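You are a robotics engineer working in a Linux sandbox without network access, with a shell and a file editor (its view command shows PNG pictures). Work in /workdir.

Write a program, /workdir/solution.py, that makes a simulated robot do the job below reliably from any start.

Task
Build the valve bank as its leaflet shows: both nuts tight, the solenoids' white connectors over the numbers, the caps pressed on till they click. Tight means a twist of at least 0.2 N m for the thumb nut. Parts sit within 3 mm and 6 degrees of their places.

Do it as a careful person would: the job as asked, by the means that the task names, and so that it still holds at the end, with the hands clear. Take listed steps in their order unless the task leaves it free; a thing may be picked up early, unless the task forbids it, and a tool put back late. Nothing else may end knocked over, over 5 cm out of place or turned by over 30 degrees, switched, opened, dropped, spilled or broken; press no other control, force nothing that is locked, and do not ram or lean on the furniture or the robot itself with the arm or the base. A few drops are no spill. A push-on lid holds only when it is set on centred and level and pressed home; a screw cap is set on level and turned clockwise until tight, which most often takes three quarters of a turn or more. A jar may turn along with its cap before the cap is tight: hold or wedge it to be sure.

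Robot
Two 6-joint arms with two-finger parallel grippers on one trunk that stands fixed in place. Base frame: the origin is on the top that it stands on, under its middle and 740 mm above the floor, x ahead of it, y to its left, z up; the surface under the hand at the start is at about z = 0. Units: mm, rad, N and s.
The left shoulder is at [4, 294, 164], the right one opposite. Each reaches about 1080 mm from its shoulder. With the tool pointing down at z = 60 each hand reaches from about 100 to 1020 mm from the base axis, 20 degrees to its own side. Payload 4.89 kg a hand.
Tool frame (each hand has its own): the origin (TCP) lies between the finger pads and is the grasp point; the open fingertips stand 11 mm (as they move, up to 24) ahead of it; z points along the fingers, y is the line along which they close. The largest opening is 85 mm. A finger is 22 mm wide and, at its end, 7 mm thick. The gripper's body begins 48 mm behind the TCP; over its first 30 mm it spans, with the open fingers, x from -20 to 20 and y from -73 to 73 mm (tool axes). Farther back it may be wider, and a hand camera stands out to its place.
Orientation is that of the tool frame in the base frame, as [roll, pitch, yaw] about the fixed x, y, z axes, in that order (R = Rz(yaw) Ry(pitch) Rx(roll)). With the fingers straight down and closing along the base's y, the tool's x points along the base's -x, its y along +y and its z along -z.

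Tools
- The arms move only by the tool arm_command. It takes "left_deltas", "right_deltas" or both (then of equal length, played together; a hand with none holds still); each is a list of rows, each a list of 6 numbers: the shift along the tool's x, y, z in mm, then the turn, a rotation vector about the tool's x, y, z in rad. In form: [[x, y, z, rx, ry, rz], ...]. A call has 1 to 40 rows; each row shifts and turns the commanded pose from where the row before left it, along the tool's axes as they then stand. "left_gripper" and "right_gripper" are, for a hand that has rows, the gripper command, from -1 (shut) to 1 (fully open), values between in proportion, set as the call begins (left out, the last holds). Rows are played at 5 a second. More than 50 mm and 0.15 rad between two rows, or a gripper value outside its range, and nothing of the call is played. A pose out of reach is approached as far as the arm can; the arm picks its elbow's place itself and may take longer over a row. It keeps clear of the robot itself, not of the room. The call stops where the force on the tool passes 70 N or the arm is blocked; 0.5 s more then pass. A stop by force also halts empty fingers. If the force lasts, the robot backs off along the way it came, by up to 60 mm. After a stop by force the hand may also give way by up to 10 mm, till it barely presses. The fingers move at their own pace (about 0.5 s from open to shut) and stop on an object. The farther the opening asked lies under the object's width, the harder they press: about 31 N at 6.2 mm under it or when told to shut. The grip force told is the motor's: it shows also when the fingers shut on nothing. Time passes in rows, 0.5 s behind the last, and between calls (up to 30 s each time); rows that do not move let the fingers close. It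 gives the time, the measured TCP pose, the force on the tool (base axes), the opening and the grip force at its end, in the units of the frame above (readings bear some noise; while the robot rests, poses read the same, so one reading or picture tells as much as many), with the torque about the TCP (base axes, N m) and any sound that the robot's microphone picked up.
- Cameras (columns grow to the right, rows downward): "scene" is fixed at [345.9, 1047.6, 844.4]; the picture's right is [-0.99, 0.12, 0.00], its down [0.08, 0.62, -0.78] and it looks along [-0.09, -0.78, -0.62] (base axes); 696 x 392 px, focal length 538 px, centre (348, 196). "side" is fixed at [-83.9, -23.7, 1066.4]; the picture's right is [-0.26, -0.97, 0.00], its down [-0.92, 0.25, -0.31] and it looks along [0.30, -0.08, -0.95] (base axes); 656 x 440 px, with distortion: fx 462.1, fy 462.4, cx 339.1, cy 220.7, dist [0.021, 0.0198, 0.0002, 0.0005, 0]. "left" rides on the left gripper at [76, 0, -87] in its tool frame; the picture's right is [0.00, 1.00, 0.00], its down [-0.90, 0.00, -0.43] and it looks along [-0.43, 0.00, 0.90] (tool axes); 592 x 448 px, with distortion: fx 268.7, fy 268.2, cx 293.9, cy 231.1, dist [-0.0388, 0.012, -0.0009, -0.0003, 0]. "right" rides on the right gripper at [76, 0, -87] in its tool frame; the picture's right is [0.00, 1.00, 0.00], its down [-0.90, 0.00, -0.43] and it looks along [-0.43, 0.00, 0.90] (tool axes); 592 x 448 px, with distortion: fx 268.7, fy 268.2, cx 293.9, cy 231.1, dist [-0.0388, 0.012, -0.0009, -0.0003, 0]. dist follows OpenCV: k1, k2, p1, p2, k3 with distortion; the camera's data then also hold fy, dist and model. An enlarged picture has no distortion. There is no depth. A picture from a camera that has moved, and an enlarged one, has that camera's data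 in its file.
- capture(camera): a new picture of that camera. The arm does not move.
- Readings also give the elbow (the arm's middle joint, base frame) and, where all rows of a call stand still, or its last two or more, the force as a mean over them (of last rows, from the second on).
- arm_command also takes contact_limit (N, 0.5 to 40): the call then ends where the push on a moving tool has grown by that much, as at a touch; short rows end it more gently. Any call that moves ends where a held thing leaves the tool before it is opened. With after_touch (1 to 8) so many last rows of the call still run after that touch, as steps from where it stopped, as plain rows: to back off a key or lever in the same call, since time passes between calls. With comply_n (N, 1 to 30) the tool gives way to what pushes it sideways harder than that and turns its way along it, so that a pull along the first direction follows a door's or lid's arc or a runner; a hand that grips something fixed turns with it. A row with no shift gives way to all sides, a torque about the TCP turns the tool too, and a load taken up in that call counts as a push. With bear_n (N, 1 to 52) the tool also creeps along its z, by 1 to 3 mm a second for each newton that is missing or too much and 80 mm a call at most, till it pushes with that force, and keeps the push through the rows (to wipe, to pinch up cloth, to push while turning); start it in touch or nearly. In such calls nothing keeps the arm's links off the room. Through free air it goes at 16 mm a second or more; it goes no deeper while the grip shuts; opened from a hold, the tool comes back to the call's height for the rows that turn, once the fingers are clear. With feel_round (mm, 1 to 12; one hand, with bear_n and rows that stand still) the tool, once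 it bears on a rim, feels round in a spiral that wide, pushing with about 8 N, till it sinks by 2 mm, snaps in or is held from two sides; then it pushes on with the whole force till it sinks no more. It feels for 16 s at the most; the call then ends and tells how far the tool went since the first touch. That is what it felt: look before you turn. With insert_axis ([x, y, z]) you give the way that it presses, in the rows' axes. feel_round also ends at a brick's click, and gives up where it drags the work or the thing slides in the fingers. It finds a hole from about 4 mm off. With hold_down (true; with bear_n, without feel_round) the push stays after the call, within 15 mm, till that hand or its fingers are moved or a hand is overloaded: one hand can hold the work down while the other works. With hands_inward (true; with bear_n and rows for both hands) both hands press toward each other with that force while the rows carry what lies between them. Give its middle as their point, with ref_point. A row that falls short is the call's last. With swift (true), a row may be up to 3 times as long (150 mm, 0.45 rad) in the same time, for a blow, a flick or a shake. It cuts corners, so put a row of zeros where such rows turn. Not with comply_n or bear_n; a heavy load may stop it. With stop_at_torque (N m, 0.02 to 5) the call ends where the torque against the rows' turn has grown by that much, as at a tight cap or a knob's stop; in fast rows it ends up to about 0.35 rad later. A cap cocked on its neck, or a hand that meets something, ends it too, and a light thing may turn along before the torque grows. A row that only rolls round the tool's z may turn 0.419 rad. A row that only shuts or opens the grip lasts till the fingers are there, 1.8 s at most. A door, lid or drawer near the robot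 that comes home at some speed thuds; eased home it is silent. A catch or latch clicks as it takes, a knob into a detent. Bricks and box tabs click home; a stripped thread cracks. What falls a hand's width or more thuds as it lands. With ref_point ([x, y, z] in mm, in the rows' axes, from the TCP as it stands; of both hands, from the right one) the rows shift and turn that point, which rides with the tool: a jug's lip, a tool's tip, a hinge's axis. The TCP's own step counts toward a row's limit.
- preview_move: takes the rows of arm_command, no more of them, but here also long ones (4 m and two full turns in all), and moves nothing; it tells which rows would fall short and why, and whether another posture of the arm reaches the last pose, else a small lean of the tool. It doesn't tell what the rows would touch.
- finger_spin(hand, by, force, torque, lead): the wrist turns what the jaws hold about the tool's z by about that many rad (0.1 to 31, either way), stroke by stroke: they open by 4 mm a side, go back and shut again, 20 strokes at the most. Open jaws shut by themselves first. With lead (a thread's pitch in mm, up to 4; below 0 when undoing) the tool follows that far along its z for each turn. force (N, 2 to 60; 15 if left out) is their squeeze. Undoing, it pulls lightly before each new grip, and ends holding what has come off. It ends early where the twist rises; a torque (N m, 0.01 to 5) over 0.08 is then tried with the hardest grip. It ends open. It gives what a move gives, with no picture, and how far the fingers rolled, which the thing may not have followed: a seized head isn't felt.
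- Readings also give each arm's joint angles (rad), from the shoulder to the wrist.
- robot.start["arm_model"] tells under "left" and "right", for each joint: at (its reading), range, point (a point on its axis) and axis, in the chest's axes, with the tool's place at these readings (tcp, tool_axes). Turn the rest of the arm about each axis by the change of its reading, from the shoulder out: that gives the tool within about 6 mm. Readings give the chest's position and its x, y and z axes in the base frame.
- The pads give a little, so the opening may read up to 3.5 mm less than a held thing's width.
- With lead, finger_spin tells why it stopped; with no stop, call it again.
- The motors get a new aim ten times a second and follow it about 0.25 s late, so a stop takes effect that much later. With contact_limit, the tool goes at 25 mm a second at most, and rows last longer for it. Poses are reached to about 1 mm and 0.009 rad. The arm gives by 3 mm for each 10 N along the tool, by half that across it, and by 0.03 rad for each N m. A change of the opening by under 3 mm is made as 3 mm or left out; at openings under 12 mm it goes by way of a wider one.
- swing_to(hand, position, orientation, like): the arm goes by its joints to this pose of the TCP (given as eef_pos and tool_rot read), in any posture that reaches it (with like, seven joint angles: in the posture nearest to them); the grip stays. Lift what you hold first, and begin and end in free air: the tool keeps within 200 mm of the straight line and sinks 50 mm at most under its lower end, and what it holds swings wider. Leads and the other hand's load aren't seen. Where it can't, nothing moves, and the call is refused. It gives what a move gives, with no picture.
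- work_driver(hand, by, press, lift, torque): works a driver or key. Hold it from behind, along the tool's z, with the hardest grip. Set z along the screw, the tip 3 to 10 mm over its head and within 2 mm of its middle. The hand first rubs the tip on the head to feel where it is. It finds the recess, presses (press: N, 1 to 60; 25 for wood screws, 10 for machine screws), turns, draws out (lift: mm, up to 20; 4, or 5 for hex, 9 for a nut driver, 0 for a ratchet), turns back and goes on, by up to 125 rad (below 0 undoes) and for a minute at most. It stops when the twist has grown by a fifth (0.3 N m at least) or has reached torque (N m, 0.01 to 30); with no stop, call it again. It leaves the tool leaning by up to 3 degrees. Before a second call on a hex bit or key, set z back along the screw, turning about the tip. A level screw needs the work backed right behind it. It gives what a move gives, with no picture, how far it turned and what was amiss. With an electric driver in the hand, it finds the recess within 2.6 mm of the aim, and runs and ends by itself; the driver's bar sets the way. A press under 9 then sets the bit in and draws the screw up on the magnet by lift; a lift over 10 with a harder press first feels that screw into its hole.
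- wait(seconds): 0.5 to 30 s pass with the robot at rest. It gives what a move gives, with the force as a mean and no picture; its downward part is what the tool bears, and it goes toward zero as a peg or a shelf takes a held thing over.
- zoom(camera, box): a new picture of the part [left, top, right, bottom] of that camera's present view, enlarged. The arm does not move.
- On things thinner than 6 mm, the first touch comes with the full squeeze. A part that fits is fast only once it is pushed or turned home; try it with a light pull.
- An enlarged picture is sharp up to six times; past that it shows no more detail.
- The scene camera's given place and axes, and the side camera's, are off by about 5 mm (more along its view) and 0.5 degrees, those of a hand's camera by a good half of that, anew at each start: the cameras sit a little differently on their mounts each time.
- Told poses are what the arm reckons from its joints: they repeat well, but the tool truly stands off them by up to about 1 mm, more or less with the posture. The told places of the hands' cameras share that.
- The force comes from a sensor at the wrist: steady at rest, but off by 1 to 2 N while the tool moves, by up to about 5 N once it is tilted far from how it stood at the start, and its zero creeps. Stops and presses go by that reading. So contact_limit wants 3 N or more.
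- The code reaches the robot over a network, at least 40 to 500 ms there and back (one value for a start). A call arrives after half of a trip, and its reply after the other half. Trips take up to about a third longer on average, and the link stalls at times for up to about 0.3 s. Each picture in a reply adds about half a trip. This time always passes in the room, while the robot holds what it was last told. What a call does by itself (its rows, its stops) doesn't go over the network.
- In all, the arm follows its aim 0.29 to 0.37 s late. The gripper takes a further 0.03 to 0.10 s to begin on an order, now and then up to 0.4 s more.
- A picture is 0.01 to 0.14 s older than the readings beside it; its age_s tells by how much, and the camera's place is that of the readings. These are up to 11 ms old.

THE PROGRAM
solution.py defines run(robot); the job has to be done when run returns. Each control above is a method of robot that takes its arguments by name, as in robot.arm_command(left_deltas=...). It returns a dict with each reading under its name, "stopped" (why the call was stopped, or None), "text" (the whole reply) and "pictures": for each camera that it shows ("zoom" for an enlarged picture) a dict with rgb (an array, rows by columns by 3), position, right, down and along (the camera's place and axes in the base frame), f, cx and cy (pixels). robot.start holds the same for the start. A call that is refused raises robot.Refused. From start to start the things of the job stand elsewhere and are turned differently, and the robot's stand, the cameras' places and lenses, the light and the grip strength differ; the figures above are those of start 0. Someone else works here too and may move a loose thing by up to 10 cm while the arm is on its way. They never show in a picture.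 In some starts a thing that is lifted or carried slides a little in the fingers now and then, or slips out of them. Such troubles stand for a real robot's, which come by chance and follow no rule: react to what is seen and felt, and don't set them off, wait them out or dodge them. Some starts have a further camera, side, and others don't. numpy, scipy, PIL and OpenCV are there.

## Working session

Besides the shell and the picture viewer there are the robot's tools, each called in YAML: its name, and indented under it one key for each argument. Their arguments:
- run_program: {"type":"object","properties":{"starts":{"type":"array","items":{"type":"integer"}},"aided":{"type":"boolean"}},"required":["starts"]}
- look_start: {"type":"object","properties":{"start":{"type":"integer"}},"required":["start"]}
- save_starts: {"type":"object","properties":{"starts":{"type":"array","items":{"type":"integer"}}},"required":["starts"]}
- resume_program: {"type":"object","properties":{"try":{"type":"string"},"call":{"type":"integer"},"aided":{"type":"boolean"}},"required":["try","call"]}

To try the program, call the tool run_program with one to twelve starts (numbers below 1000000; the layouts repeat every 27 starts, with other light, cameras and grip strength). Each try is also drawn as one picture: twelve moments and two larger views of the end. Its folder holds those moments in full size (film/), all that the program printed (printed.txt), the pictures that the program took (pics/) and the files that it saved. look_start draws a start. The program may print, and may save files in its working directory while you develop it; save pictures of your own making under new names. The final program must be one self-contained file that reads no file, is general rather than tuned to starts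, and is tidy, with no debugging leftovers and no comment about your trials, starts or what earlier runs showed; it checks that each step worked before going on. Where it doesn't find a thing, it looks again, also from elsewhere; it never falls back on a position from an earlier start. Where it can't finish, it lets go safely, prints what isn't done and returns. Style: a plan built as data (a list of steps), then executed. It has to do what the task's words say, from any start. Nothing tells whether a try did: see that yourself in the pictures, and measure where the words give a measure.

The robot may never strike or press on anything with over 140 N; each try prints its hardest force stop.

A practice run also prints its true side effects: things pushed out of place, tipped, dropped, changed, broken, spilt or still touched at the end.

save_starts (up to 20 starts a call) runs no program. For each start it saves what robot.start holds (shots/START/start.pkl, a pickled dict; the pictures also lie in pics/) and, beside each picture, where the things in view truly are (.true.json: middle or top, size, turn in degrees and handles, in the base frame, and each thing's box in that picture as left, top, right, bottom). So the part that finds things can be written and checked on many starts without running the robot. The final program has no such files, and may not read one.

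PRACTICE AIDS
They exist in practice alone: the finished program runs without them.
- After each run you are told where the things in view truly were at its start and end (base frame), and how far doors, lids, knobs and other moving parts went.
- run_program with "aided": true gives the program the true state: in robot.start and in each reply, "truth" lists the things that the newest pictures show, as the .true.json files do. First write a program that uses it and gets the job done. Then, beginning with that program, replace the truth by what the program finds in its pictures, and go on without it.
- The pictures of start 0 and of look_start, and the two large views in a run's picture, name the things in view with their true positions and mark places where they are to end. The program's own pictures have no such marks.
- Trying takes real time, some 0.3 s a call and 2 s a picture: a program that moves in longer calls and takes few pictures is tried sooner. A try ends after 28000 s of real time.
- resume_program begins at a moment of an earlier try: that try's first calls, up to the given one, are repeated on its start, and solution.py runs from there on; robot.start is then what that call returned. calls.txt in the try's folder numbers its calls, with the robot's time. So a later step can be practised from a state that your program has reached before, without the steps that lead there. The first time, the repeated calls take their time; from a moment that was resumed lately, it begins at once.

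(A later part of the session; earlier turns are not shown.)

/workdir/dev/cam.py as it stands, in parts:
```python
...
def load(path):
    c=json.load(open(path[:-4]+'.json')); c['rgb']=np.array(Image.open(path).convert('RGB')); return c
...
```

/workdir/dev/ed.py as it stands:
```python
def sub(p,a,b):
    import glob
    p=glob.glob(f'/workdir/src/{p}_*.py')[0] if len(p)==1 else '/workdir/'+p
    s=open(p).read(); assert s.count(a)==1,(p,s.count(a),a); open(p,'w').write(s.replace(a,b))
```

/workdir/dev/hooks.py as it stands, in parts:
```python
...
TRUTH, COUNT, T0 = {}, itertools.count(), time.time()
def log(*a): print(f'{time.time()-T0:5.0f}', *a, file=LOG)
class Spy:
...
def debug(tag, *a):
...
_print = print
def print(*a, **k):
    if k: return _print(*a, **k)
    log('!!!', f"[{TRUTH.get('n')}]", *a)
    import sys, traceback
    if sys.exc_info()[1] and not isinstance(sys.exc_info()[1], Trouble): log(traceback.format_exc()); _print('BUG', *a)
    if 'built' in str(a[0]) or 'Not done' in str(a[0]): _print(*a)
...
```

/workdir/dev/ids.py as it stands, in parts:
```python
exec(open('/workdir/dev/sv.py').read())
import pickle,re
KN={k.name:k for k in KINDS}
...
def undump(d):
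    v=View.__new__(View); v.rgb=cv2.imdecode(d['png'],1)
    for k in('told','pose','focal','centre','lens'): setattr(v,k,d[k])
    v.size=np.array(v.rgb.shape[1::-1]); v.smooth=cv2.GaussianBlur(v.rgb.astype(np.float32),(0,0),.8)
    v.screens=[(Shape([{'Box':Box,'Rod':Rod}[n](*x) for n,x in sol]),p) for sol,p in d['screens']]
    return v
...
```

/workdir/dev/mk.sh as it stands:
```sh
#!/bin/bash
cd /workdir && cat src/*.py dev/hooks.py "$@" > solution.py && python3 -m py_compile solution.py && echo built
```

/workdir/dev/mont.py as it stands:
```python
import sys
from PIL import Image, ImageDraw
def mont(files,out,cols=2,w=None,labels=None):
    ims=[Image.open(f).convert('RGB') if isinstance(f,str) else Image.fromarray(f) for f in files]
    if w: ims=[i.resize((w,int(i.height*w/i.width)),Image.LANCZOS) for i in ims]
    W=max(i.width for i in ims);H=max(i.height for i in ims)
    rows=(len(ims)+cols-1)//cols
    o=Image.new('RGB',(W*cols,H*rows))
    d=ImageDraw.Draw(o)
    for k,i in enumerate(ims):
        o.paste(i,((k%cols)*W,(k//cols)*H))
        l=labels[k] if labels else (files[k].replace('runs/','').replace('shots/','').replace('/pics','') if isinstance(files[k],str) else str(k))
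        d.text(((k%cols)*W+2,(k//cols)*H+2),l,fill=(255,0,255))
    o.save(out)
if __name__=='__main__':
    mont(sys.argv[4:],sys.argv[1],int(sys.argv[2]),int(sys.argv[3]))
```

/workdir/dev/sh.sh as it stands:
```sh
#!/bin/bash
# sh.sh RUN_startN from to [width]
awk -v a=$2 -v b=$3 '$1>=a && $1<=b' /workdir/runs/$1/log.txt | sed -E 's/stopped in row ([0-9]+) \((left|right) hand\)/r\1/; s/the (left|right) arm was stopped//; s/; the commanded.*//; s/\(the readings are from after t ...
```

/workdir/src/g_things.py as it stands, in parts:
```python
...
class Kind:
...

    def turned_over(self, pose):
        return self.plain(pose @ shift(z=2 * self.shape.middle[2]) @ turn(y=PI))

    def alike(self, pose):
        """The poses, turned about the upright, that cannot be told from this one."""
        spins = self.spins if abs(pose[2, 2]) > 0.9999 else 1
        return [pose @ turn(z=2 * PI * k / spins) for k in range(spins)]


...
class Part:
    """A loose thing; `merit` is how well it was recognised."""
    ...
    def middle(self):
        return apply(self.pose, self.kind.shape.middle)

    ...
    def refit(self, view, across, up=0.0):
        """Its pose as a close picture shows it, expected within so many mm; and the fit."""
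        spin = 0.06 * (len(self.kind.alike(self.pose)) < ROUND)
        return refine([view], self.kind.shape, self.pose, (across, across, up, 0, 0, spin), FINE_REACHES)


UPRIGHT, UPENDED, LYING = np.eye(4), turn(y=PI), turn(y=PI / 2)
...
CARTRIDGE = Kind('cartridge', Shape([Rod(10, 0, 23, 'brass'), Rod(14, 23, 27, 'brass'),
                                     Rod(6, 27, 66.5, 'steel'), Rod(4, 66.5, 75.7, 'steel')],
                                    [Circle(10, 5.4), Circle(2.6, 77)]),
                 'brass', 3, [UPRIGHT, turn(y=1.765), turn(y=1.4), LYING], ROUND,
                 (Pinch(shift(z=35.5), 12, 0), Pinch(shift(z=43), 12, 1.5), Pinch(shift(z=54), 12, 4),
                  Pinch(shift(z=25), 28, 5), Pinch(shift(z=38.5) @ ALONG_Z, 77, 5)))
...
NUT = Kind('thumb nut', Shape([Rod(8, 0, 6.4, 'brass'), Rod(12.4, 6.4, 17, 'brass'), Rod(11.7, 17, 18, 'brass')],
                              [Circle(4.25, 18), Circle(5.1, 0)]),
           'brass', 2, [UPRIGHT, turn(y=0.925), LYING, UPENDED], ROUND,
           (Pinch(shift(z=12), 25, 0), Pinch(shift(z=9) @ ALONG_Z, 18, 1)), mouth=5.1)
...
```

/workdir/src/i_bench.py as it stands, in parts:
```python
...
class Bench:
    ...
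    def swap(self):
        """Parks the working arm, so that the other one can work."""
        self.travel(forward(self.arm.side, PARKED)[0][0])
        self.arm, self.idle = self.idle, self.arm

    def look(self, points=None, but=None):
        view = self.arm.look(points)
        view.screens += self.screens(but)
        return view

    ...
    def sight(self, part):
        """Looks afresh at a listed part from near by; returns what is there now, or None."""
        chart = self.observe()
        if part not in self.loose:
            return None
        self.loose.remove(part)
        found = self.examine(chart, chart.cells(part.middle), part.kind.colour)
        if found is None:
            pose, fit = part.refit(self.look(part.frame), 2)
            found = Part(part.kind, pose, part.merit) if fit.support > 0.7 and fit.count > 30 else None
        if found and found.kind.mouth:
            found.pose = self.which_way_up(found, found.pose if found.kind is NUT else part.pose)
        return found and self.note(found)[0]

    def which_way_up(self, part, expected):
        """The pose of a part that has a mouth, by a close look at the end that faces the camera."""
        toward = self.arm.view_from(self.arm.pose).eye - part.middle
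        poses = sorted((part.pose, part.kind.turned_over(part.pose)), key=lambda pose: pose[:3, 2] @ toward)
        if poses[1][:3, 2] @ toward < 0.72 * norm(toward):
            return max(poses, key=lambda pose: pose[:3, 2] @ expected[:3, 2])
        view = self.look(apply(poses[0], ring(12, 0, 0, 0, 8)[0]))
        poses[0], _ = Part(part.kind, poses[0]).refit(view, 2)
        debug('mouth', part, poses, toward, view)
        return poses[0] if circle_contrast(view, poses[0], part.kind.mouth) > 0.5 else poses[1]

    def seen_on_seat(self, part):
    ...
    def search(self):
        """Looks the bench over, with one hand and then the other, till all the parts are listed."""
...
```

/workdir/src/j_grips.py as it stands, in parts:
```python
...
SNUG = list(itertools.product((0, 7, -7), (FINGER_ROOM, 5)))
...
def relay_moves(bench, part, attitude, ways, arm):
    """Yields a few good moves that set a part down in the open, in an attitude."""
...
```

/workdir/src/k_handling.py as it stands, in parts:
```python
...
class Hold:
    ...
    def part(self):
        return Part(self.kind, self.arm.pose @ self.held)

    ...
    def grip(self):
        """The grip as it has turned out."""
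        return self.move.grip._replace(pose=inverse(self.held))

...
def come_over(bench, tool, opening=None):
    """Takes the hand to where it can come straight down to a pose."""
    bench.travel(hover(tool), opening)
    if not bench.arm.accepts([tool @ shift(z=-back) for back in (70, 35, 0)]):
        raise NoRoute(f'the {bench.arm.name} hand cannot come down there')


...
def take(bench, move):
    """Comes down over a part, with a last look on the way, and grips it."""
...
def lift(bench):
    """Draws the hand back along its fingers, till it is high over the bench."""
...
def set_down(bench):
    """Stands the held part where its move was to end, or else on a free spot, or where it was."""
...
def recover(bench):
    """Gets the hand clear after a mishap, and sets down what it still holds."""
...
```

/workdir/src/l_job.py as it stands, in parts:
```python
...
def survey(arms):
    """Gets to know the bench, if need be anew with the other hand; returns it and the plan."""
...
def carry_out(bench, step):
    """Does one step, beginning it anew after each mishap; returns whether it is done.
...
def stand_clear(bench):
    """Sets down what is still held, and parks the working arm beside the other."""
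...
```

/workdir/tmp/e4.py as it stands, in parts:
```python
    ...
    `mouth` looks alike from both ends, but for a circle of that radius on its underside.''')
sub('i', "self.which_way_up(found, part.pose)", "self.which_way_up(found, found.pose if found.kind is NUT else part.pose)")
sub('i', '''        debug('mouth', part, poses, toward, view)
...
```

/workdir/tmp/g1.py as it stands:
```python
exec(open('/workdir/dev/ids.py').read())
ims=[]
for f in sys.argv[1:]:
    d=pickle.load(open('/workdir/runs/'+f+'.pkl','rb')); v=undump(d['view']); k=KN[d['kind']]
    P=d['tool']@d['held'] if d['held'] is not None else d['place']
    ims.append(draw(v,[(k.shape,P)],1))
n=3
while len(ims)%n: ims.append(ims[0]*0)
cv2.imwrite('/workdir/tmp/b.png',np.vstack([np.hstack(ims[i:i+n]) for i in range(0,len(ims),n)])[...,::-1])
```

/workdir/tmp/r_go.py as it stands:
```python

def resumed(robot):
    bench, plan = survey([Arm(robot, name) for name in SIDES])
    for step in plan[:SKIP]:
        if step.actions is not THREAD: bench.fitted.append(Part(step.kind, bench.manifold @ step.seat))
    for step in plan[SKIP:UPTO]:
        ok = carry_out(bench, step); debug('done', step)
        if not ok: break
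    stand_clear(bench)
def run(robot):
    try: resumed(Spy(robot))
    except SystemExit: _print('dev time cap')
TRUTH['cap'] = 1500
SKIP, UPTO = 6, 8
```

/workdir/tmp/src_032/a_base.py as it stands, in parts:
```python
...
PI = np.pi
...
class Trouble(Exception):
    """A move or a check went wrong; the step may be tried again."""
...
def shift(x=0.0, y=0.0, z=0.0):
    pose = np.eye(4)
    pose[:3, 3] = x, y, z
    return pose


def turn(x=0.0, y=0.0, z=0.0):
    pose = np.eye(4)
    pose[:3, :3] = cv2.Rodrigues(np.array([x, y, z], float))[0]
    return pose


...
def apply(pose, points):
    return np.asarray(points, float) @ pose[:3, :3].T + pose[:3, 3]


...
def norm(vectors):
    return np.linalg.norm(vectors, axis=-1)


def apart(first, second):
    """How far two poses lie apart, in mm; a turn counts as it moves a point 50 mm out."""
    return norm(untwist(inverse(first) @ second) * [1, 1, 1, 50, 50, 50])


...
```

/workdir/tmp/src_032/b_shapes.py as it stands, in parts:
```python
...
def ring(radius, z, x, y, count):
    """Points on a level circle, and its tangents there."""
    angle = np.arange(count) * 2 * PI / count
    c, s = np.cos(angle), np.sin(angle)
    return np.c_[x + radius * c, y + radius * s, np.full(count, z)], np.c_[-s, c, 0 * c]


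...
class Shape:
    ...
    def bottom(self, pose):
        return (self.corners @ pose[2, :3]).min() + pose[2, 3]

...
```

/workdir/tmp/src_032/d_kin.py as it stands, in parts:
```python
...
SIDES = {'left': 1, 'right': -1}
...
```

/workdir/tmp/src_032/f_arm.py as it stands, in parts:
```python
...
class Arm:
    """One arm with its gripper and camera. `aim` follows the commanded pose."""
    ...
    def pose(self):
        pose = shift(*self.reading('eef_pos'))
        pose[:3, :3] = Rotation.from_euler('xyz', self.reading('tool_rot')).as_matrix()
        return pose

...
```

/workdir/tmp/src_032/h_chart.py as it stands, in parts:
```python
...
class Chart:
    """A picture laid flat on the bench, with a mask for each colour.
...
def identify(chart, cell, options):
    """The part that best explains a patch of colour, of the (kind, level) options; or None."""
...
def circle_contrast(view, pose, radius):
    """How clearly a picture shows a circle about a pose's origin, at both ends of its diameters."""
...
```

```bash
cd /workdir; dev/sh.sh 034_start114 0 1600 170 | head -70
```

```text
 886 cal left [ 253.99 -102.9 ] [-0.19 1.87 1.11 -1.86 3.02 -1.13]
 919 cal right [ 254.25 -102.99] [ 1.31 0.95 -7.44 -6.31 6.43 3.06]
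 935 id 0 tan [326. 198.] -> ('rack', ([324.9, 197.3, 10. ]), 0, 90, 1.24)
 938 id 1 tan [216. 168.] -> ('bar rest', ([213.8, 199.3, 7. ]), 0, 91, 1.17)
 940 id 2 brass [ 335. -449.] -> ('thumb nut', ([ 335.3, -448.7, 9. ]), 0, 0, 1.38)
 943 id 3 brass [ 380. -533.] -> ('cap', ([ 381. , -536.2, 7.5]), 0, 0, 1.2)
 947 id 4 brass [ 178. -361.] -> ('cap', ([ 176.6, -363.3, 7.5]), 0, 0, 1.23)
 950 id 5 brass [ 377. -206.] -> ('cap', ([ 377.1, -206.4, 7.5]), 0, 0, 1.25)
 953 id 6 red [ 333. -271.] -> ('red solenoid', ([ 325.8, -265.4, 16. ]), 0, -113, 1.37)
 957 id 7 black [ 145. -273.] -> ('black solenoid', ([ 148.3, -276.6, 16. ]), 0, 20, 1.41)
 961 id 8 green [133. -63.] -> ('green solenoid', ([133.2, -66.5, 16. ]), 0, -72, 0.97)
 985 id 9 brass [ 335. -451.] -> ('thumb nut', ([ 335.6, -450.9, 9. ]), 0, 0, 1.39)
 987 [67] mouth010 thumb nut facing 0.94 contrast 1.19 None
 987 [67] replan [ 333.87 -451.33 9. ] [ 335.3 -448.67 9. ] tcp [ 336. -448.2 140. ] F [-0.4, 0.9, -0.1] Tz 0.02 w 34.7 g 0.2 q5 2.26
 1006 id 11 brass [ 336. -447.] -> ('thumb nut', ([ 335.4, -448.1, 9. ]), 0, 0, 1.41)
 1009 [73] mouth012 thumb nut facing 0.83 contrast 0.41 None
 1009 [73] replan [ 335.4 -448.05 9. ] [ 333.87 -451.33 9. ] tcp [ 371.6 -310. 136. ] F [-1.2, 1.5, -0.4] Tz 0.19 w 34.7 g 0.0 q5 -0.72
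 1019 id 13 brass [ 334. -453.] -> ('thumb nut', ([ 333.7, -453.7, 9. ]), 0, 0, 1.38)
 1022 [79] mouth014 thumb nut facing 0.95 contrast 3.12 None
 1022 [79] replan [ 334.13 -452.1 9. ] [ 335.4 -448.05 9. ] tcp [ 335.9 -448.1 140. ] F [-0.5, 1.0, -0.5] Tz 0.0 w 34.7 g 0.0 q5 -1.92
 1035 id 15 brass [ 336. -449.] -> ('thumb nut', ([ 335.5, -448.8, 9. ]), 0, 0, 1.42)
 1038 [85] mouth016 thumb nut facing 0.83 contrast 0.44 None
 1038 [85] replan [ 335.55 -448.79 9. ] [ 334.13 -452.1 9. ] tcp [ 372.1 -310.3 136. ] F [-1.2, 1.3, -0.6] Tz 0.2 w 34.7 g 0.1 q5 -0.72
 1047 id 17 brass [ 334. -454.] -> ('thumb nut', ([ 333.9, -453.9, 9. ]), 0, 0, 1.37)
 1049 [91] mouth018 thumb nut facing 0.95 contrast 2.97 None
 1049 [91] replan [ 334.29 -452.27 9. ] [ 335.55 -448.79 9. ] tcp [ 336.4 -448.4 139.8] F [-0.5, 0.6, -0.7] Tz 0.01 w 34.7 g 0.0 q5 -1.92
 1049 !!! [91] thumb nut onto stud 2: no thumb nut is found where it was seen
 1063 id 19 brass [ 336. -447.] -> ('thumb nut', ([ 335.3, -448.4, 9. ]), 0, 0, 1.4)
 1066 [97] mouth020 thumb nut facing 0.83 contrast 0.51 None
 1077 [99] near021 right thumb nut w 25 lean 0.87 relay [ 335.1 -448.6 18. ] fit [-0.1 -0.1] s 0.36 dz -0.0 None
 1077 !!! [99] thumb nut onto stud 2: the thumb nut is no longer where it was seen
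 1092 id 22 brass [ 335. -449.] -> ('thumb nut', ([ 335.3, -448.7, 9. ]), 0, 0, 1.4)
 1115 id 23 brass [ 335. -451.] -> ('thumb nut', ([ 335.4, -451.3, 9. ]), 0, 0, 1.4)
 1117 [111] mouth024 thumb nut facing 0.94 contrast 1.20 None
 1117 [111] replan [ 333.65 -451.6 9. ] [ 335.33 -448.66 9. ] tcp [ 333.8 -448.9 139.5] F [-0.2, 0.7, -0.7] Tz 0.02 w 35.3 g 0.1 q5 2.27
 1137 id 25 brass [ 334. -443.] -> ('thumb nut', ([ 334.3, -445.8, 9. ]), 0, 0, 1.27)
 1137 [116] replan [ 334.26 -445.78 9. ] [ 333.65 -451.6 9. ] tcp [ 334.2 -245.1 131.9] F [-1.2, 1.3, 0.2] Tz 0.18 w 35.3 g 0.1 q5 -0.57
 1150 id 26 brass [ 334. -453.] -> ('thumb nut', ([ 333.8, -453.7, 9. ]), 0, 0, 1.38)
 1152 [122] mouth027 thumb nut facing 0.95 contrast 3.03 None
 1152 [122] replan [ 334.28 -452.16 9. ] [ 334.26 -445.78 9. ] tcp [ 333.3 -445.7 139.2] F [-0.3, 1.1, -1.0] Tz 0.01 w 35.3 g 0.1 q5 -1.91
 1166 id 28 brass [ 335. -444.] -> ('thumb nut', ([ 334.4, -445.8, 9. ]), 0, 0, 1.26)
 1166 [127] replan [ 334.44 -445.81 9. ] [ 334.28 -452.16 9. ] tcp [ 333.8 -245.6 132. ] F [-1.2, 1.1, -0.3] Tz 0.18 w 35.3 g 0.1 q5 -0.57
 1179 id 29 brass [ 334. -453.] -> ('thumb nut', ([ 333.8, -453.5, 9. ]), 0, 0, 1.34)
 1183 [133] mouth030 thumb nut facing 0.95 contrast 2.96 None
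 1183 [133] replan [ 334.27 -451.97 9. ] [ 334.44 -445.81 9. ] tcp [ 333.5 -445.6 139.2] F [-0.5, 0.3, 0.0] Tz 0.02 w 35.3 g 0.0 q5 -1.90
 1183 !!! [133] thumb nut onto stud 2: no thumb nut is found where it was seen
 1196 id 31 brass [ 335. -444.] -> ('thumb nut', ([ 334.8, -446.3, 9. ]), 0, 0, 1.24)
 1196 [138] replan [ 334.83 -446.28 9. ] [ 334.27 -451.97 9. ] tcp [ 334.5 -245.6 131.8] F [-1.1, 1.6, -0.2] Tz 0.16 w 35.3 g 0.1 q5 -0.57
 1209 id 32 brass [ 334. -454.] -> ('thumb nut', ([ 333.9, -454.3, 9. ]), 0, 0, 1.34)
 1212 [144] mouth033 thumb nut facing 0.95 contrast 3.08 None
 1212 [144] replan [ 334.28 -452.73 9. ] [ 334.83 -446.28 9. ] tcp [ 333.9 -446.7 139.1] F [-0.7, 1.1, -0.6] Tz 0.01 w 35.3 g 0.1 q5 -1.91
 1224 id 34 brass [ 334. -444.] -> ('thumb nut', ([ 333.9, -446.2, 9. ]), 0, 0, 1.26)
 1224 [149] replan [ 333.94 -446.16 9. ] [ 334.28 -452.73 9. ] tcp [ 334. -246.3 132.2] F [-0.9, 1.0, 0.0] Tz 0.15 w 35.3 g 0.0 q5 -0.57
 1236 id 35 brass [ 334. -453.] -> ('thumb nut', ([ 333.5, -453.6, 9. ]), 0, 0, 1.36)
 1239 [155] mouth036 thumb nut facing 0.95 contrast 3.07 None
 1239 [155] replan [ 333.91 -452.01 9. ] [ 333.94 -446.16 9. ] tcp [ 333.2 -446.4 139.3] F [-1.1, 0.7, -0.6] Tz 0.0 w 35.3 g 0.0 q5 -1.91
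 1251 id 37 brass [ 335. -444.] -> ('thumb nut', ([ 334.8, -451.1, 9. ]), 180, 180, 1.29)
 1264 [162] near038 right thumb nut w 25 lean 1.05 relay [ 334.3 -450.5 20.6] fit [-0.5 0.6] s 0.87 dz 2.6 None
 1273 [166] gripped039 w 24.5 g 26.1 fit [ 0.7 -0.9] s 0.87 off [ 0.8 -0.7 1. ] slide [-0.4 0.5] -1.2 s 0.91 None
 1311 [173] r6: TOUCH 
 1331 id 40 brass [ 372. -376.] -> ('thumb nut', ([ 371.5, -376.9, 12.4]), 90, 90, 1.43)
 1344 [183] near041 right thumb nut w 25 lean 0.87 relay [ 371.3 -386.2 12.4] fit [-0.4 -0.3] s 0.83 dz 0.0 None
 1356 [189] gripped042 w 24.5 g 25.4 fit [ 0.6 -0. ] s 0.84 off [ 0.1 -0.8 0.4] slide [ 0.9 -1.2] -0.6 s 0.85 None
 1398 [197] r5: TOUCH 
 1413 id 43 brass [120. 147.] -> ('thumb nut', ([120.2, 147.4, 9. ]), 0, 0, 1.5)
 1415 [206] mouth044 thumb nut facing 0.95 contrast 0.05 None
 1421 [208] near045 right thumb nut w 25 lean 0.00 [120. 147.5 0. ] fit [-0.2 0.1] s 0.85 dz 0.0 None
 1430 [213] gripped046 w 24.5 g 25.8 fit [0.1 0.5] s 0.92 off [ 0.4 -0.5 0.1] slide [ 0.6 -0.8] -0.8 s 0.88 None
 1455 [219] gauge047 w 24.5 still 0.96 of 74 med 0.01 slide [ 0.7 -1. ] -0.7 s 0.88 None
 1458 [220] manifold048 [ 254.26 -102.36 0. ] [ 0.01 0.63 -0. ] s 0.96 319
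```

```bash
cd /workdir; python3 tmp/g1.py 034_start114/{mouth012,mouth020,mouth010,near021,near038,mouth014}; python3 - <<'EOF'
import cv2
i=cv2.imread('/workdir/tmp/b.png'); cv2.imwrite('/workdir/tmp/b.png',cv2.resize(i,None,fx=.75,fy=.75,interpolation=cv2.INTER_AREA))
EOF
```

```text
(no output)
```

View /workdir/tmp/b.png

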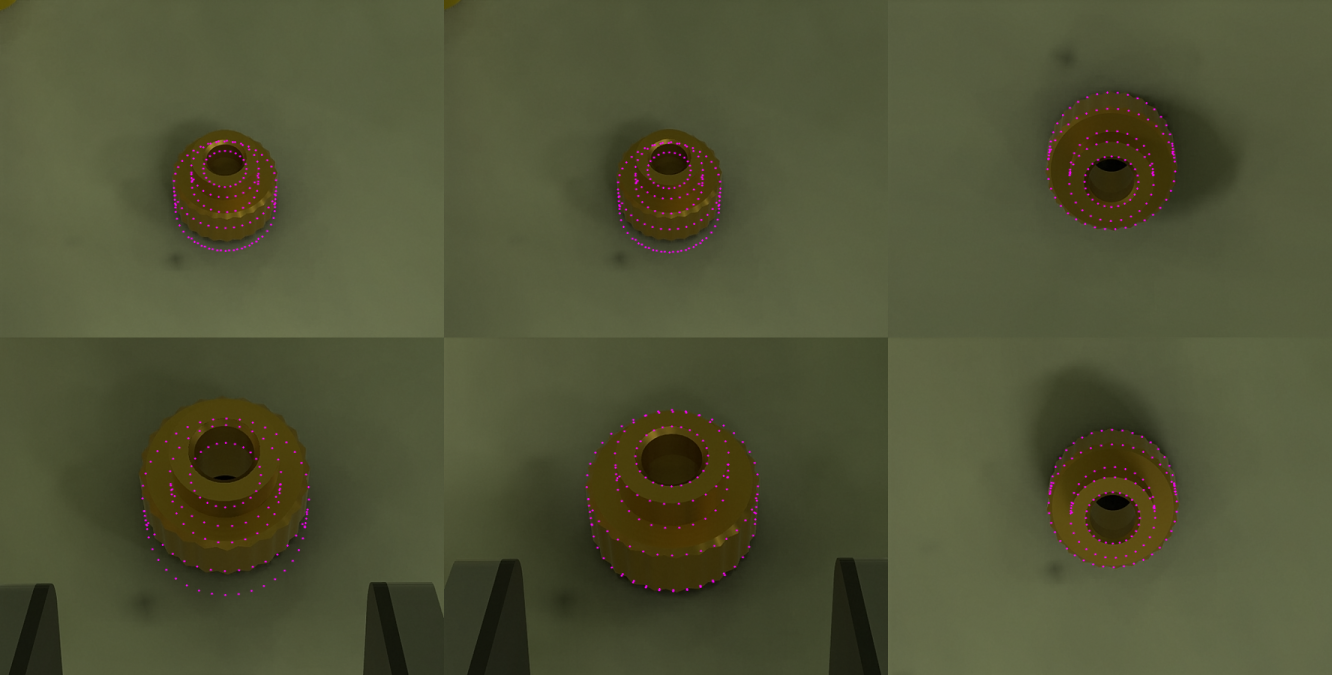

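```bash
cd /workdir; cat > tmp/e5.py <<'EOF'
import sys; sys.path.insert(0,'/workdir/dev')
from ed import sub
sub('g', '''    def turned_over(self, pose):
        return self.plain(pose @ shift(z=2 * self.shape.middle[2]) @ turn(y=PI))
''', '''    def turned_over(self, pose, toward):
        """A pose turned end for end, resting as low, and with the same outline seen from a direction."""
        bulk = max(self.shape.hulls, key=lambda hull: np.ptp(hull, axis=0).prod())
        over = self.plain(pose @ shift(z=2 * bulk[:, 2].mean()) @ turn(y=PI))
        return shift(*toward / toward[2] * (self.shape.bottom(pose) - self.shape.bottom(over))) @ over
''')
sub('i', "self.which_way_up(found, found.pose if found.kind is NUT else part.pose)", "self.which_way_up(found, part.pose)")
sub('i', '''        poses = sorted((part.pose, part.kind.turned_over(part.pose)), key=lambda pose: pose[:3, 2] @ toward)
        if poses[1][:3, 2] @ toward < 0.72 * norm(toward):
            return max(poses, key=lambda pose: pose[:3, 2] @ expected[:3, 2])
        view = self.look(apply(poses[0], ring(12, 0, 0, 0, 8)[0]))
        poses[0], _ = Part(part.kind, poses[0]).refit(view, 2)
        debug('mouth', part, poses, toward, view)
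        return poses[0] if circle_contrast(view, poses[0], part.kind.mouth) > 0.5 else poses[1]
''', '''        over = part.kind.turned_over(part.pose, toward)
        if abs(over[:3, 2] @ toward) < 0.72 * norm(toward):
            return over if over[:3, 2] @ expected[:3, 2] > 0.9 else part.pose
        gaping, plain = sorted((part.pose, over), key=lambda pose: pose[:3, 2] @ toward)
        view = self.look(apply(gaping, ring(12, 0, 0, 0, 8)[0]))
        gaping, _ = Part(part.kind, gaping).refit(view, 2)
        debug('mouth', part, (gaping, plain), toward, view)
        return gaping if circle_contrast(view, gaping, part.kind.mouth) > 0.45 else plain
''')
EOF
python3 tmp/e5.py; cat > tmp/n5.py <<'EOF'
exec(open('/workdir/dev/ids.py').read())
for f in sorted(glob.glob('runs/034_start114/mouth*.pkl')):
    k=int(f[-7:-4]); d=pickle.load(open(f'runs/034_start114/id{k-1:03d}.pkl','rb')); v=undump(d['view']); c=Chart(v,d['top'],d['white'])
    p=identify(c,d['cell'],[(KN[n],l) for n,l in d['options']]); t=v.eye-p.middle; over=NUT.turned_over(p.pose,t)
    g=min((p.pose,over),key=lambda q:q[:3,2]@t); w=undump(pickle.load(open(f,'rb'))['view']); h,fit=Part(NUT,g).refit(w,2)
    print(k,g[:3,3].round(1),h[:3,3].round(1),'facing %.2f s %.2f contrast %.2f'%(abs(g[:3,2]@t)/norm(t),fit.support,circle_contrast(w,h,5.1)))
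# upright nuts in the near views, all angles
R=[]
for f in sorted(glob.glob('runs/03[0-3]_start*/near*.pkl')):
    d=pickle.load(open(f,'rb'))
    if d['kind']!='thumb nut' or '114' in f or d['place'][2,2]<.5: continue
    v=undump(d['view']); t=v.eye-d['place'][:3,3]; g=NUT.turned_over(d['place'],t); fa=abs(g[:3,2]@t)/norm(t)
    if fa>.72: R.append(circle_contrast(v,Part(NUT,g).refit(v,2)[0],5.1))
print(len(R),np.percentile(R,[0,50,95,100]))
EOF
python3 tmp/n5.py
```

```text
10 [ 333.8 -451.4   18. ] [ 333.9 -451.3   18. ] facing 0.94 s 0.85 contrast 1.19
12 [ 334.5 -451.5   18. ] [ 334.4 -451.6   18. ] facing 0.83 s 0.84 contrast 2.92
14 [ 334.2 -452.    18. ] [ 334.1 -452.1   18. ] facing 0.95 s 0.80 contrast 3.12
16 [ 334.7 -452.3   18. ] [ 334.5 -452.4   18. ] facing 0.83 s 0.84 contrast 2.67
18 [ 334.4 -452.2   18. ] [ 334.3 -452.3   18. ] facing 0.95 s 0.82 contrast 2.97
20 [ 334.4 -451.9   18. ] [ 334.2 -452.    18. ] facing 0.83 s 0.86 contrast 2.85
24 [ 333.6 -451.8   18. ] [ 333.6 -451.6   18. ] facing 0.94 s 0.85 contrast 1.21
27 [ 334.4 -452.1   18. ] [ 334.3 -452.2   18. ] facing 0.95 s 0.85 contrast 3.02
30 [ 334.4 -451.9   18. ] [ 334.3 -452.    18. ] facing 0.95 s 0.83 contrast 2.96
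33 [ 334.4 -452.7   18. ] [ 334.3 -452.7   18. ] facing 0.95 s 0.85 contrast 3.08
36 [ 334. -452.   18.] [ 333.9 -452.    18. ] facing 0.95 s 0.80 contrast 3.07
44 [118.3 147.5  18. ] [117.7 147.7  18. ] facing 0.95 s 0.33 contrast 0.07
104 [0.04 0.11 0.18 0.24]
```

```bash
cd /workdir; sed -i 's/^    for step in plan\[:SKIP\]:/    log("heading", heading(bench.manifold))\n    if heading(bench.manifold) > 0: bench.manifold = bench.manifold @ turn(z=PI)\n&/' tmp/r_go.py; sed -i "s/TRUTH\['cap'\] = 1500/TRUTH['cap'] = 2400/" tmp/r_go.py; dev/mk.sh tmp/r_go.py
```

```text
built
```

resume_program:
  try: "033_start114"
  call: 305
  aided: false

```text
start 114: the program ran to its end; ended at 1194 s after 374 calls; force stops 0; side effects: vb nut0 on the floor; picture: runs/035_start114/film.png
truly, at the start (base frame, mm): valve cartridge middle [143.0, 107.0, 39.0], turned -56.0 degrees; valve cartridge middle [352.0, -15.0, 39.0], turned 54.0 degrees; valve cartridge middle [347.0, -119.0, 39.0], turned -23.0 degrees; clamp bar middle [216.0, 200.0, 18.0], turned -89.0 degrees; red solenoid middle [325.0, -265.0, 16.0], turned -114.0 degrees; black solenoid middle [148.0, -276.0, 16.0], turned 20.0 degrees; green solenoid middle [134.0, -66.0, 16.0], turned -71.0 degrees; thumb nut middle [285.0, -441.0, 9.0], turned 53.0 degrees; thumb nut middle [427.0, -389.0, 9.0], turned 23.0 degrees; solenoid cap middle [379.0, -536.0, 8.0], turned 39.0 degrees; solenoid cap middle [176.0, -362.0, 8.0], turned -46.0 degrees; solenoid cap middle [377.0, -207.0, 8.0], turned -36.0 degrees; valve bank leaflet middle [519.0, -103.0, 133.0], turned -92.0 degrees; stock carton middle [599.0, 214.0, 45.0], turned -91.0 degrees; stock carton middle [599.0, -600.0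, 65.0], turned -90.0 degrees; stock carton middle [599.0, -420.0, 50.0], turned -89.0 degrees
truly, at the end (base frame, mm): valve cartridge middle [254.0, -51.0, 61.0], turned 169.0 degrees; valve cartridge middle [254.0, -103.0, 61.0], turned 86.0 degrees; valve cartridge middle [254.0, -155.0, 61.0], turned -8.0 degrees; clamp bar middle [254.0, -103.0, 54.0], turned -90.0 degrees; red solenoid middle [325.0, -265.0, 16.0], turned -114.0 degrees; black solenoid middle [148.0, -276.0, 16.0], turned 20.0 degrees; green solenoid middle [134.0, -66.0, 16.0], turned -71.0 degrees; thumb nut middle [254.0, -3.0, 67.0], turned 124.0 degrees; solenoid cap middle [379.0, -536.0, 8.0], turned 39.0 degrees; solenoid cap middle [176.0, -362.0, 8.0], turned -46.0 degrees; solenoid cap middle [377.0, -207.0, 8.0], turned -36.0 degrees
```

```bash
cd /workdir; dev/sh.sh 035_start114 0 2600 170 | head -70
```

```text
 108 cal left [ 253.94 -102.84] [-0.88 2.58 1.68 0.38 5.11 -1.65]
 133 [33] thud, thud, thud, thud
 157 cal right [ 254.16 -103.11] [ 1.98 1.09 -7.14 -4.75 5.49 0.1 ]
 164 heading 1.5765231463987572
 179 id 0 tan [325. 199.] -> ('rack', ([324.1, 198.4, 10. ]), 0, 91, 1.24)
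 182 id 1 tan [215. 169.] -> ('bar rest', ([212.9, 200. , 7. ]), 0, 91, 1.15)
 185 id 2 brass [ 382. -531.] -> ('cap', ([ 382.3, -534.2, 7.5]), 0, 0, 1.19)
 189 id 3 brass [ 179. -360.] -> ('cap', ([ 177.8, -362.4, 7.5]), 0, 0, 1.24)
 192 id 4 brass [ 377. -205.] -> ('cap', ([ 377.5, -205.3, 7.5]), 0, 0, 1.26)
 196 id 5 red [ 333. -269.] -> ('red solenoid', ([ 326.4, -264.4, 16. ]), 0, -113, 1.37)
 201 id 6 black [ 146. -273.] -> ('black solenoid', ([ 149.2, -276.1, 16. ]), 0, 20, 1.4)
 206 id 7 green [133. -63.] -> ('green solenoid', ([133.5, -66.3, 16. ]), 0, -72, 0.96)
 326 [103] confirm008 [0. 0. 0.] yaw 0.0 s 0.00 0 None
 336 [106] confirm009 [ 0.29 -0.15 1.08] yaw 0.0 s 0.11 161 None
 343 [109] confirm010 [1.43 0.13 1.9 ] yaw 0.0 s 0.17 159 None
 348 [112] confirm011 [0.72 0.44 1.45] yaw -0.0 s 0.12 161 None
 348 !!! [112] thumb nut onto stud 2: no thumb nut is to be seen
 359 id 12 tan [326. 180.] -> ('rack', ([326.4, 198.3, 10. ]), 0, 90, 0.99)
 361 id 13 tan [215. 272.] -> None
 362 id 14 brass [ 377. -533.] -> ('cap', ([ 377.9, -535. , 7.5]), 0, 0, 1.21)
 365 id 15 brass [ 176. -361.] -> ('cap', ([ 174.8, -361.3, 7.5]), 0, 0, 1.26)
 367 id 16 brass [ 376. -206.] -> ('cap', ([ 376.1, -206.3, 7.5]), 0, 0, 1.26)
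 370 id 17 red [ 331. -268.] -> ('red solenoid', ([ 324.6, -264.7, 16. ]), 0, -114, 1.57)
 372 id 18 black [ 143. -269.] -> ('black solenoid', ([ 147.2, -274.7, 16. ]), 0, 19, 1.51)
 376 id 19 green [135. -61.] -> ('green solenoid', ([133.3, -64.5, 16. ]), 0, -71, 1.17)
 389 id 20 tan [215. 177.] -> ('bar rest', ([215.2, 198.5, 7. ]), 0, 91, 1.31)
 492 [167] confirm021 [-0.44 0.18 -1.38] yaw 0.0 s 0.06 163 None
 501 [170] confirm022 [-0.45 -2.52 0.31] yaw 0.0 s 0.25 159 None
 507 [173] confirm023 [ 1.76 -0.42 1.91] yaw 0.0 s 0.12 160 None
 512 [176] confirm024 [ 0.33 -0.2 2.12] yaw 0.0 s 0.08 160 None
 512 !!! [176] thumb nut onto stud 2: no thumb nut is to be seen
 522 id 25 tan [325. 199.] -> ('rack', ([324.4, 198.3, 10. ]), 0, 90, 1.24)
 524 id 26 tan [215. 168.] -> ('bar rest', ([213.3, 199.8, 7. ]), 0, 91, 1.19)
 526 id 27 brass [ 382. -531.] -> ('cap', ([ 382.5, -534.7, 7.5]), 0, 0, 1.19)
 529 id 28 brass [ 179. -361.] -> ('cap', ([ 177.9, -362.6, 7.5]), 0, 0, 1.22)
 532 id 29 brass [ 377. -205.] -> ('cap', ([ 377.7, -205.6, 7.5]), 0, 0, 1.25)
 535 id 30 red [ 333. -270.] -> ('red solenoid', ([ 326.5, -264.7, 16. ]), 0, -113, 1.38)
 537 id 31 black [ 146. -274.] -> ('black solenoid', ([ 149.3, -276.3, 16. ]), 0, 20, 1.28)
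 541 id 32 green [133. -63.] -> ('green solenoid', ([133.6, -66.4, 16. ]), 0, -72, 0.98)
 642 [232] confirm033 [-0.38 0.16 2.06] yaw -0.0 s 0.07 163 None
 648 [235] confirm034 [ 0.23 -0.03 1.09] yaw 0.0 s 0.08 161 None
 652 [238] confirm035 [1.3 0.05 2.07] yaw 0.0 s 0.16 159 None
 655 [241] confirm036 [0.58 0.25 1.59] yaw 0.0 s 0.12 161 None
 655 !!! [241] thumb nut onto stud 2: no thumb nut is to be seen
 662 id 37 tan [327. 178.] -> ('rack', ([326.5, 198.3, 10. ]), 0, 90, 0.97)
 664 id 38 tan [215. 272.] -> None
 665 id 39 tan [217. 122.] -> None
 667 id 40 brass [ 379. -533.] -> ('cap', ([ 379.9, -535.3, 7.5]), 0, 0, 1.21)
 669 id 41 brass [ 177. -361.] -> ('cap', ([ 176.3, -361.7, 7.5]), 0, 0, 1.26)
 670 id 42 brass [ 377. -206.] -> ('cap', ([ 377.3, -206.1, 7.5]), 0, 0, 1.26)
 672 id 43 red [ 332. -268.] -> ('red solenoid', ([ 325.8, -264.7, 16. ]), 0, -114, 1.54)
 675 id 44 black [ 145. -270.] -> ('black solenoid', ([ 148.4, -275.2, 16. ]), 0, 19, 1.56)
 678 id 45 green [136. -62.] -> ('green solenoid', ([134.1, -65. , 16. ]), 0, -71, 1.19)
 687 id 46 tan [215. 178.] -> ('bar rest', ([214.9, 198.7, 7. ]), 0, 91, 1.33)
 785 [297] confirm047 [ 0.12 0.05 -0.43] yaw 0.0 s 0.08 163 None
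 793 [300] confirm048 [-0.51 -2.67 -0.09] yaw 0.0 s 0.25 159 None
 799 [303] confirm049 [ 1.71 -0.21 2.69] yaw 0.0 s 0.13 160 None
 804 [306] confirm050 [ 0.34 -0.1 2.15] yaw 0.0 s 0.09 159 None
 804 !!! [306] thumb nut onto stud 2: no thumb nut is to be seen
 815 id 51 tan [326. 200.] -> ('rack', ([325.6, 199.2, 10. ]), 0, 90, 1.24)
 817 id 52 tan [216. 170.] -> ('bar rest', ([214.3, 201.1, 7. ]), 0, 91, 1.18)
 819 id 53 brass [ 381. -531.] -> ('cap', ([ 381.1, -533.8, 7.5]), 0, 0, 1.19)
 822 id 54 brass [ 178. -359.] -> ('cap', ([ 177.2, -361.4, 7.5]), 0, 0, 1.24)
 825 id 55 brass [ 377. -205.] -> ('cap', ([ 377.5, -205.1, 7.5]), 0, 0, 1.26)
 828 id 56 red [ 333. -269.] -> ('red solenoid', ([ 326.1, -264. , 16. ]), 0, -113, 1.37)
 831 id 57 black [ 146. -272.] -> ('black solenoid', ([ 148.9, -275. , 16. ]), 0, 20, 1.39)
 835 id 58 green [133. -62.] -> ('green solenoid', ([133.7, -65.2, 16. ]), 0, -72, 0.97)
 958 [362] confirm059 [-0.31 0. 1.58] yaw -0.0 s 0.08 163 None
 968 [365] confirm060 [-0.24 -2.34 1.16] yaw 0.0 s 0.23 159 None
 974 [368] confirm061 [1.62 0.12 1.78] yaw 0.0 s 0.15 158 None
```

```bash
cd /workdir; ls runs/035_start114/pics | head -40 | tr '\n' ' '; ls runs/035_start114/film | tr '\n' ' '; sed -n '300,345p' runs/035_start114/calls.txt | cut -c1-100 | tr '\n' ';'; cat runs/035_start114/printed.txt | head
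```

```text
349_left.json 349_left.png 350_right.json 350_right.png 358_left.json 358_left.png 361_left.json 361_left.png 364_left.json 364_left.png 368_left.json 368_left.png 371_left.json 371_left.png 374_left.json 374_left.png 377_left.json 377_left.png 384_right.json 384_right.png 387_right.json 387_right.png 390_right.json 390_right.png 393_right.json 393_right.png 396_right.json 396_right.png 397_zoom.json 397_zoom.png 400_right.json 400_right.png 401_zoom.json 401_zoom.png 402_zoom.json 402_zoom.png 403_zoom.json 403_zoom.png 404_zoom.json 404_zoom.png 00_532s.png 01_560s.png 02_622s.png 03_658s.png 04_733s.png 05_775s.png 06_866s.png 07_912s.png 08_1012s.png 09_1065s.png 10_1186s.png 11_1194s.png 300 526.1 s arm_command;301 526.5 s zoom;302 529.3 s arm_command;303 531.3 s arm_command;304 531.8 s preview_move;305 536.0 s arm_command;306 536.3 s capture;307 536.8 s capture;308 539.0 s arm_command;309 539.5 s preview_move;310 541.8 s arm_command;311 545.4 s arm_command;312 548.3 s arm_command;313 548.7 s preview_move;314 552.1 s arm_command;315 552.5 s capture;316 553.3 s preview_move;317 555.9 s arm_command;318 556.2 s capture;319 556.9 s preview_move;320 559.5 s arm_command;321 559.9 s capture;322 562.5 s preview_move;323 564.7 s arm_command;324 565.2 s capture;325 565.7 s preview_move;326 569.7 s arm_command;327 570.0 s capture;328 570.6 s preview_move;329 573.6 s arm_command;330 574.0 s capture;331 574.5 s preview_move;332 577.5 s arm_command;333 577.8 s capture;334 580.0 s preview_move;335 582.5 s arm_command;336 586.1 s arm_command;337 586.5 s preview_move;338 590.5 s arm_command;339 590.8 s capture;340 591.4 s preview_move;341 595.4 s arm_command;342 595.7 s capture;343 596.3 s preview_move;344 599.3 s arm_command;345 599.7 s capture;
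```

```bash
cd /workdir; P=runs/035_start114; python3 dev/mont.py tmp/b.png 4 480 $P/film/00_532s.png $P/film/01_560s.png $P/pics/350_right.png $P/pics/{358,361,364,368,371}_left.png >/dev/null
```

```text
(no output)
```

View /workdir/tmp/b.png

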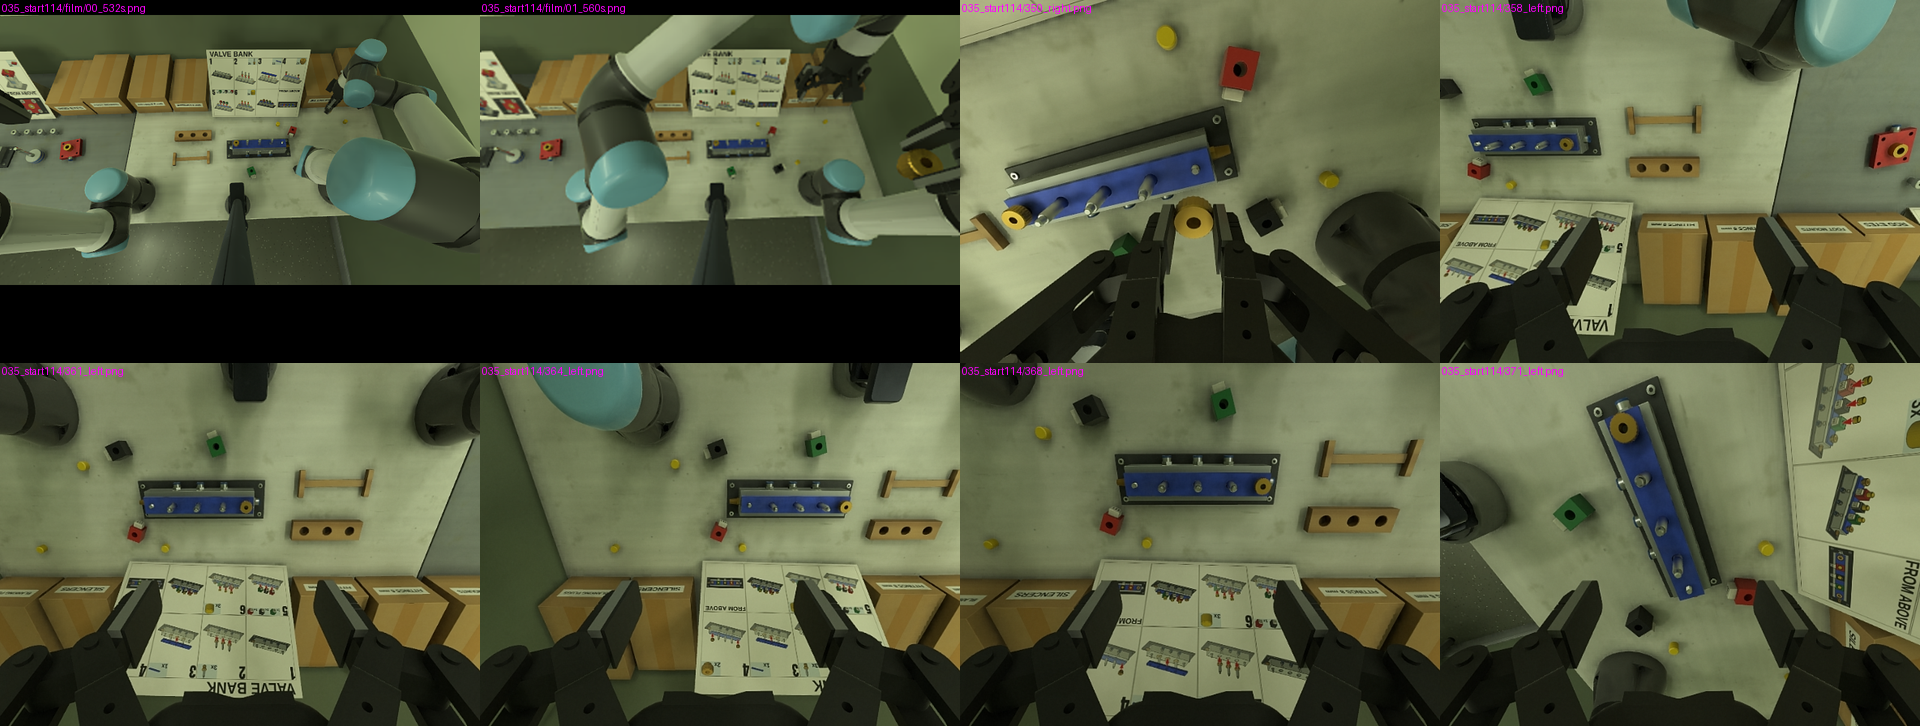

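```bash
cd /workdir; cat > tmp/r_nut.py <<'EOF'

def relay_to(bench, part, attitudes):
    moves = [m for att in attitudes for arm in (bench.arm, bench.idle) for m in relay_moves(bench, part, att, SNUG, arm) if np.isfinite(m.cost)]
    move = min(moves, key=lambda m: m.cost + 3 * (m.arm is not bench.arm))
    if move.arm is not bench.arm: bench.swap()
    come_over(bench, move.place @ move.grip.pose, move.grip.opening)
    seen = bench.sight(part)
    place = min(part.kind.alike(seen.pose), key=partial(apart, move.place))
    assert apart(place, move.place) < 15, ('other pose', seen.pose, move.place)
    take(bench, move._replace(part=seen, place=place)); lift(bench); set_down(bench)
    return bench.loose[-1]
FAULTS = {}
def fault(bench, step):
    if FAULTS.setdefault(step.title, 0) == 0:
        FAULTS[step.title] = 1; raise Trouble('INJECTED')
def flip_run(robot):
    bench, plan = survey([Arm(robot, name) for name in SIDES])
    bench.open_seat = Part(CARTRIDGE, bench.manifold)
    bench.search()
    try:
        part = min([p for p in bench.loose if p.kind is NUT], key=lambda p: norm(p.middle[:2] - [300, -100]))
        part = relay_to(bench, part, [LYING]); log('=== lying')
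        part = relay_to(bench, part, [UPENDED]); log('=== upended')
        bench.loose.remove(part)
    except Exception as e:
        print('flip failed', e); recover(bench)
    plan[4] = plan[4]._replace(actions=(fetch, offer, lower, start_thread, fault, release))
    plan[6] = plan[6]._replace(actions=(fetch, offer, lower, fault, start_thread, release))
    for step in plan[:8]:
        if not carry_out(bench, step): break
        debug('done', step)
    stand_clear(bench)
def run(robot):
    try: flip_run(Spy(robot))
    except SystemExit: _print('dev time cap')
TRUTH['cap'] = 2400
EOF
dev/mk.sh tmp/r_nut.py
```

```text
built
```

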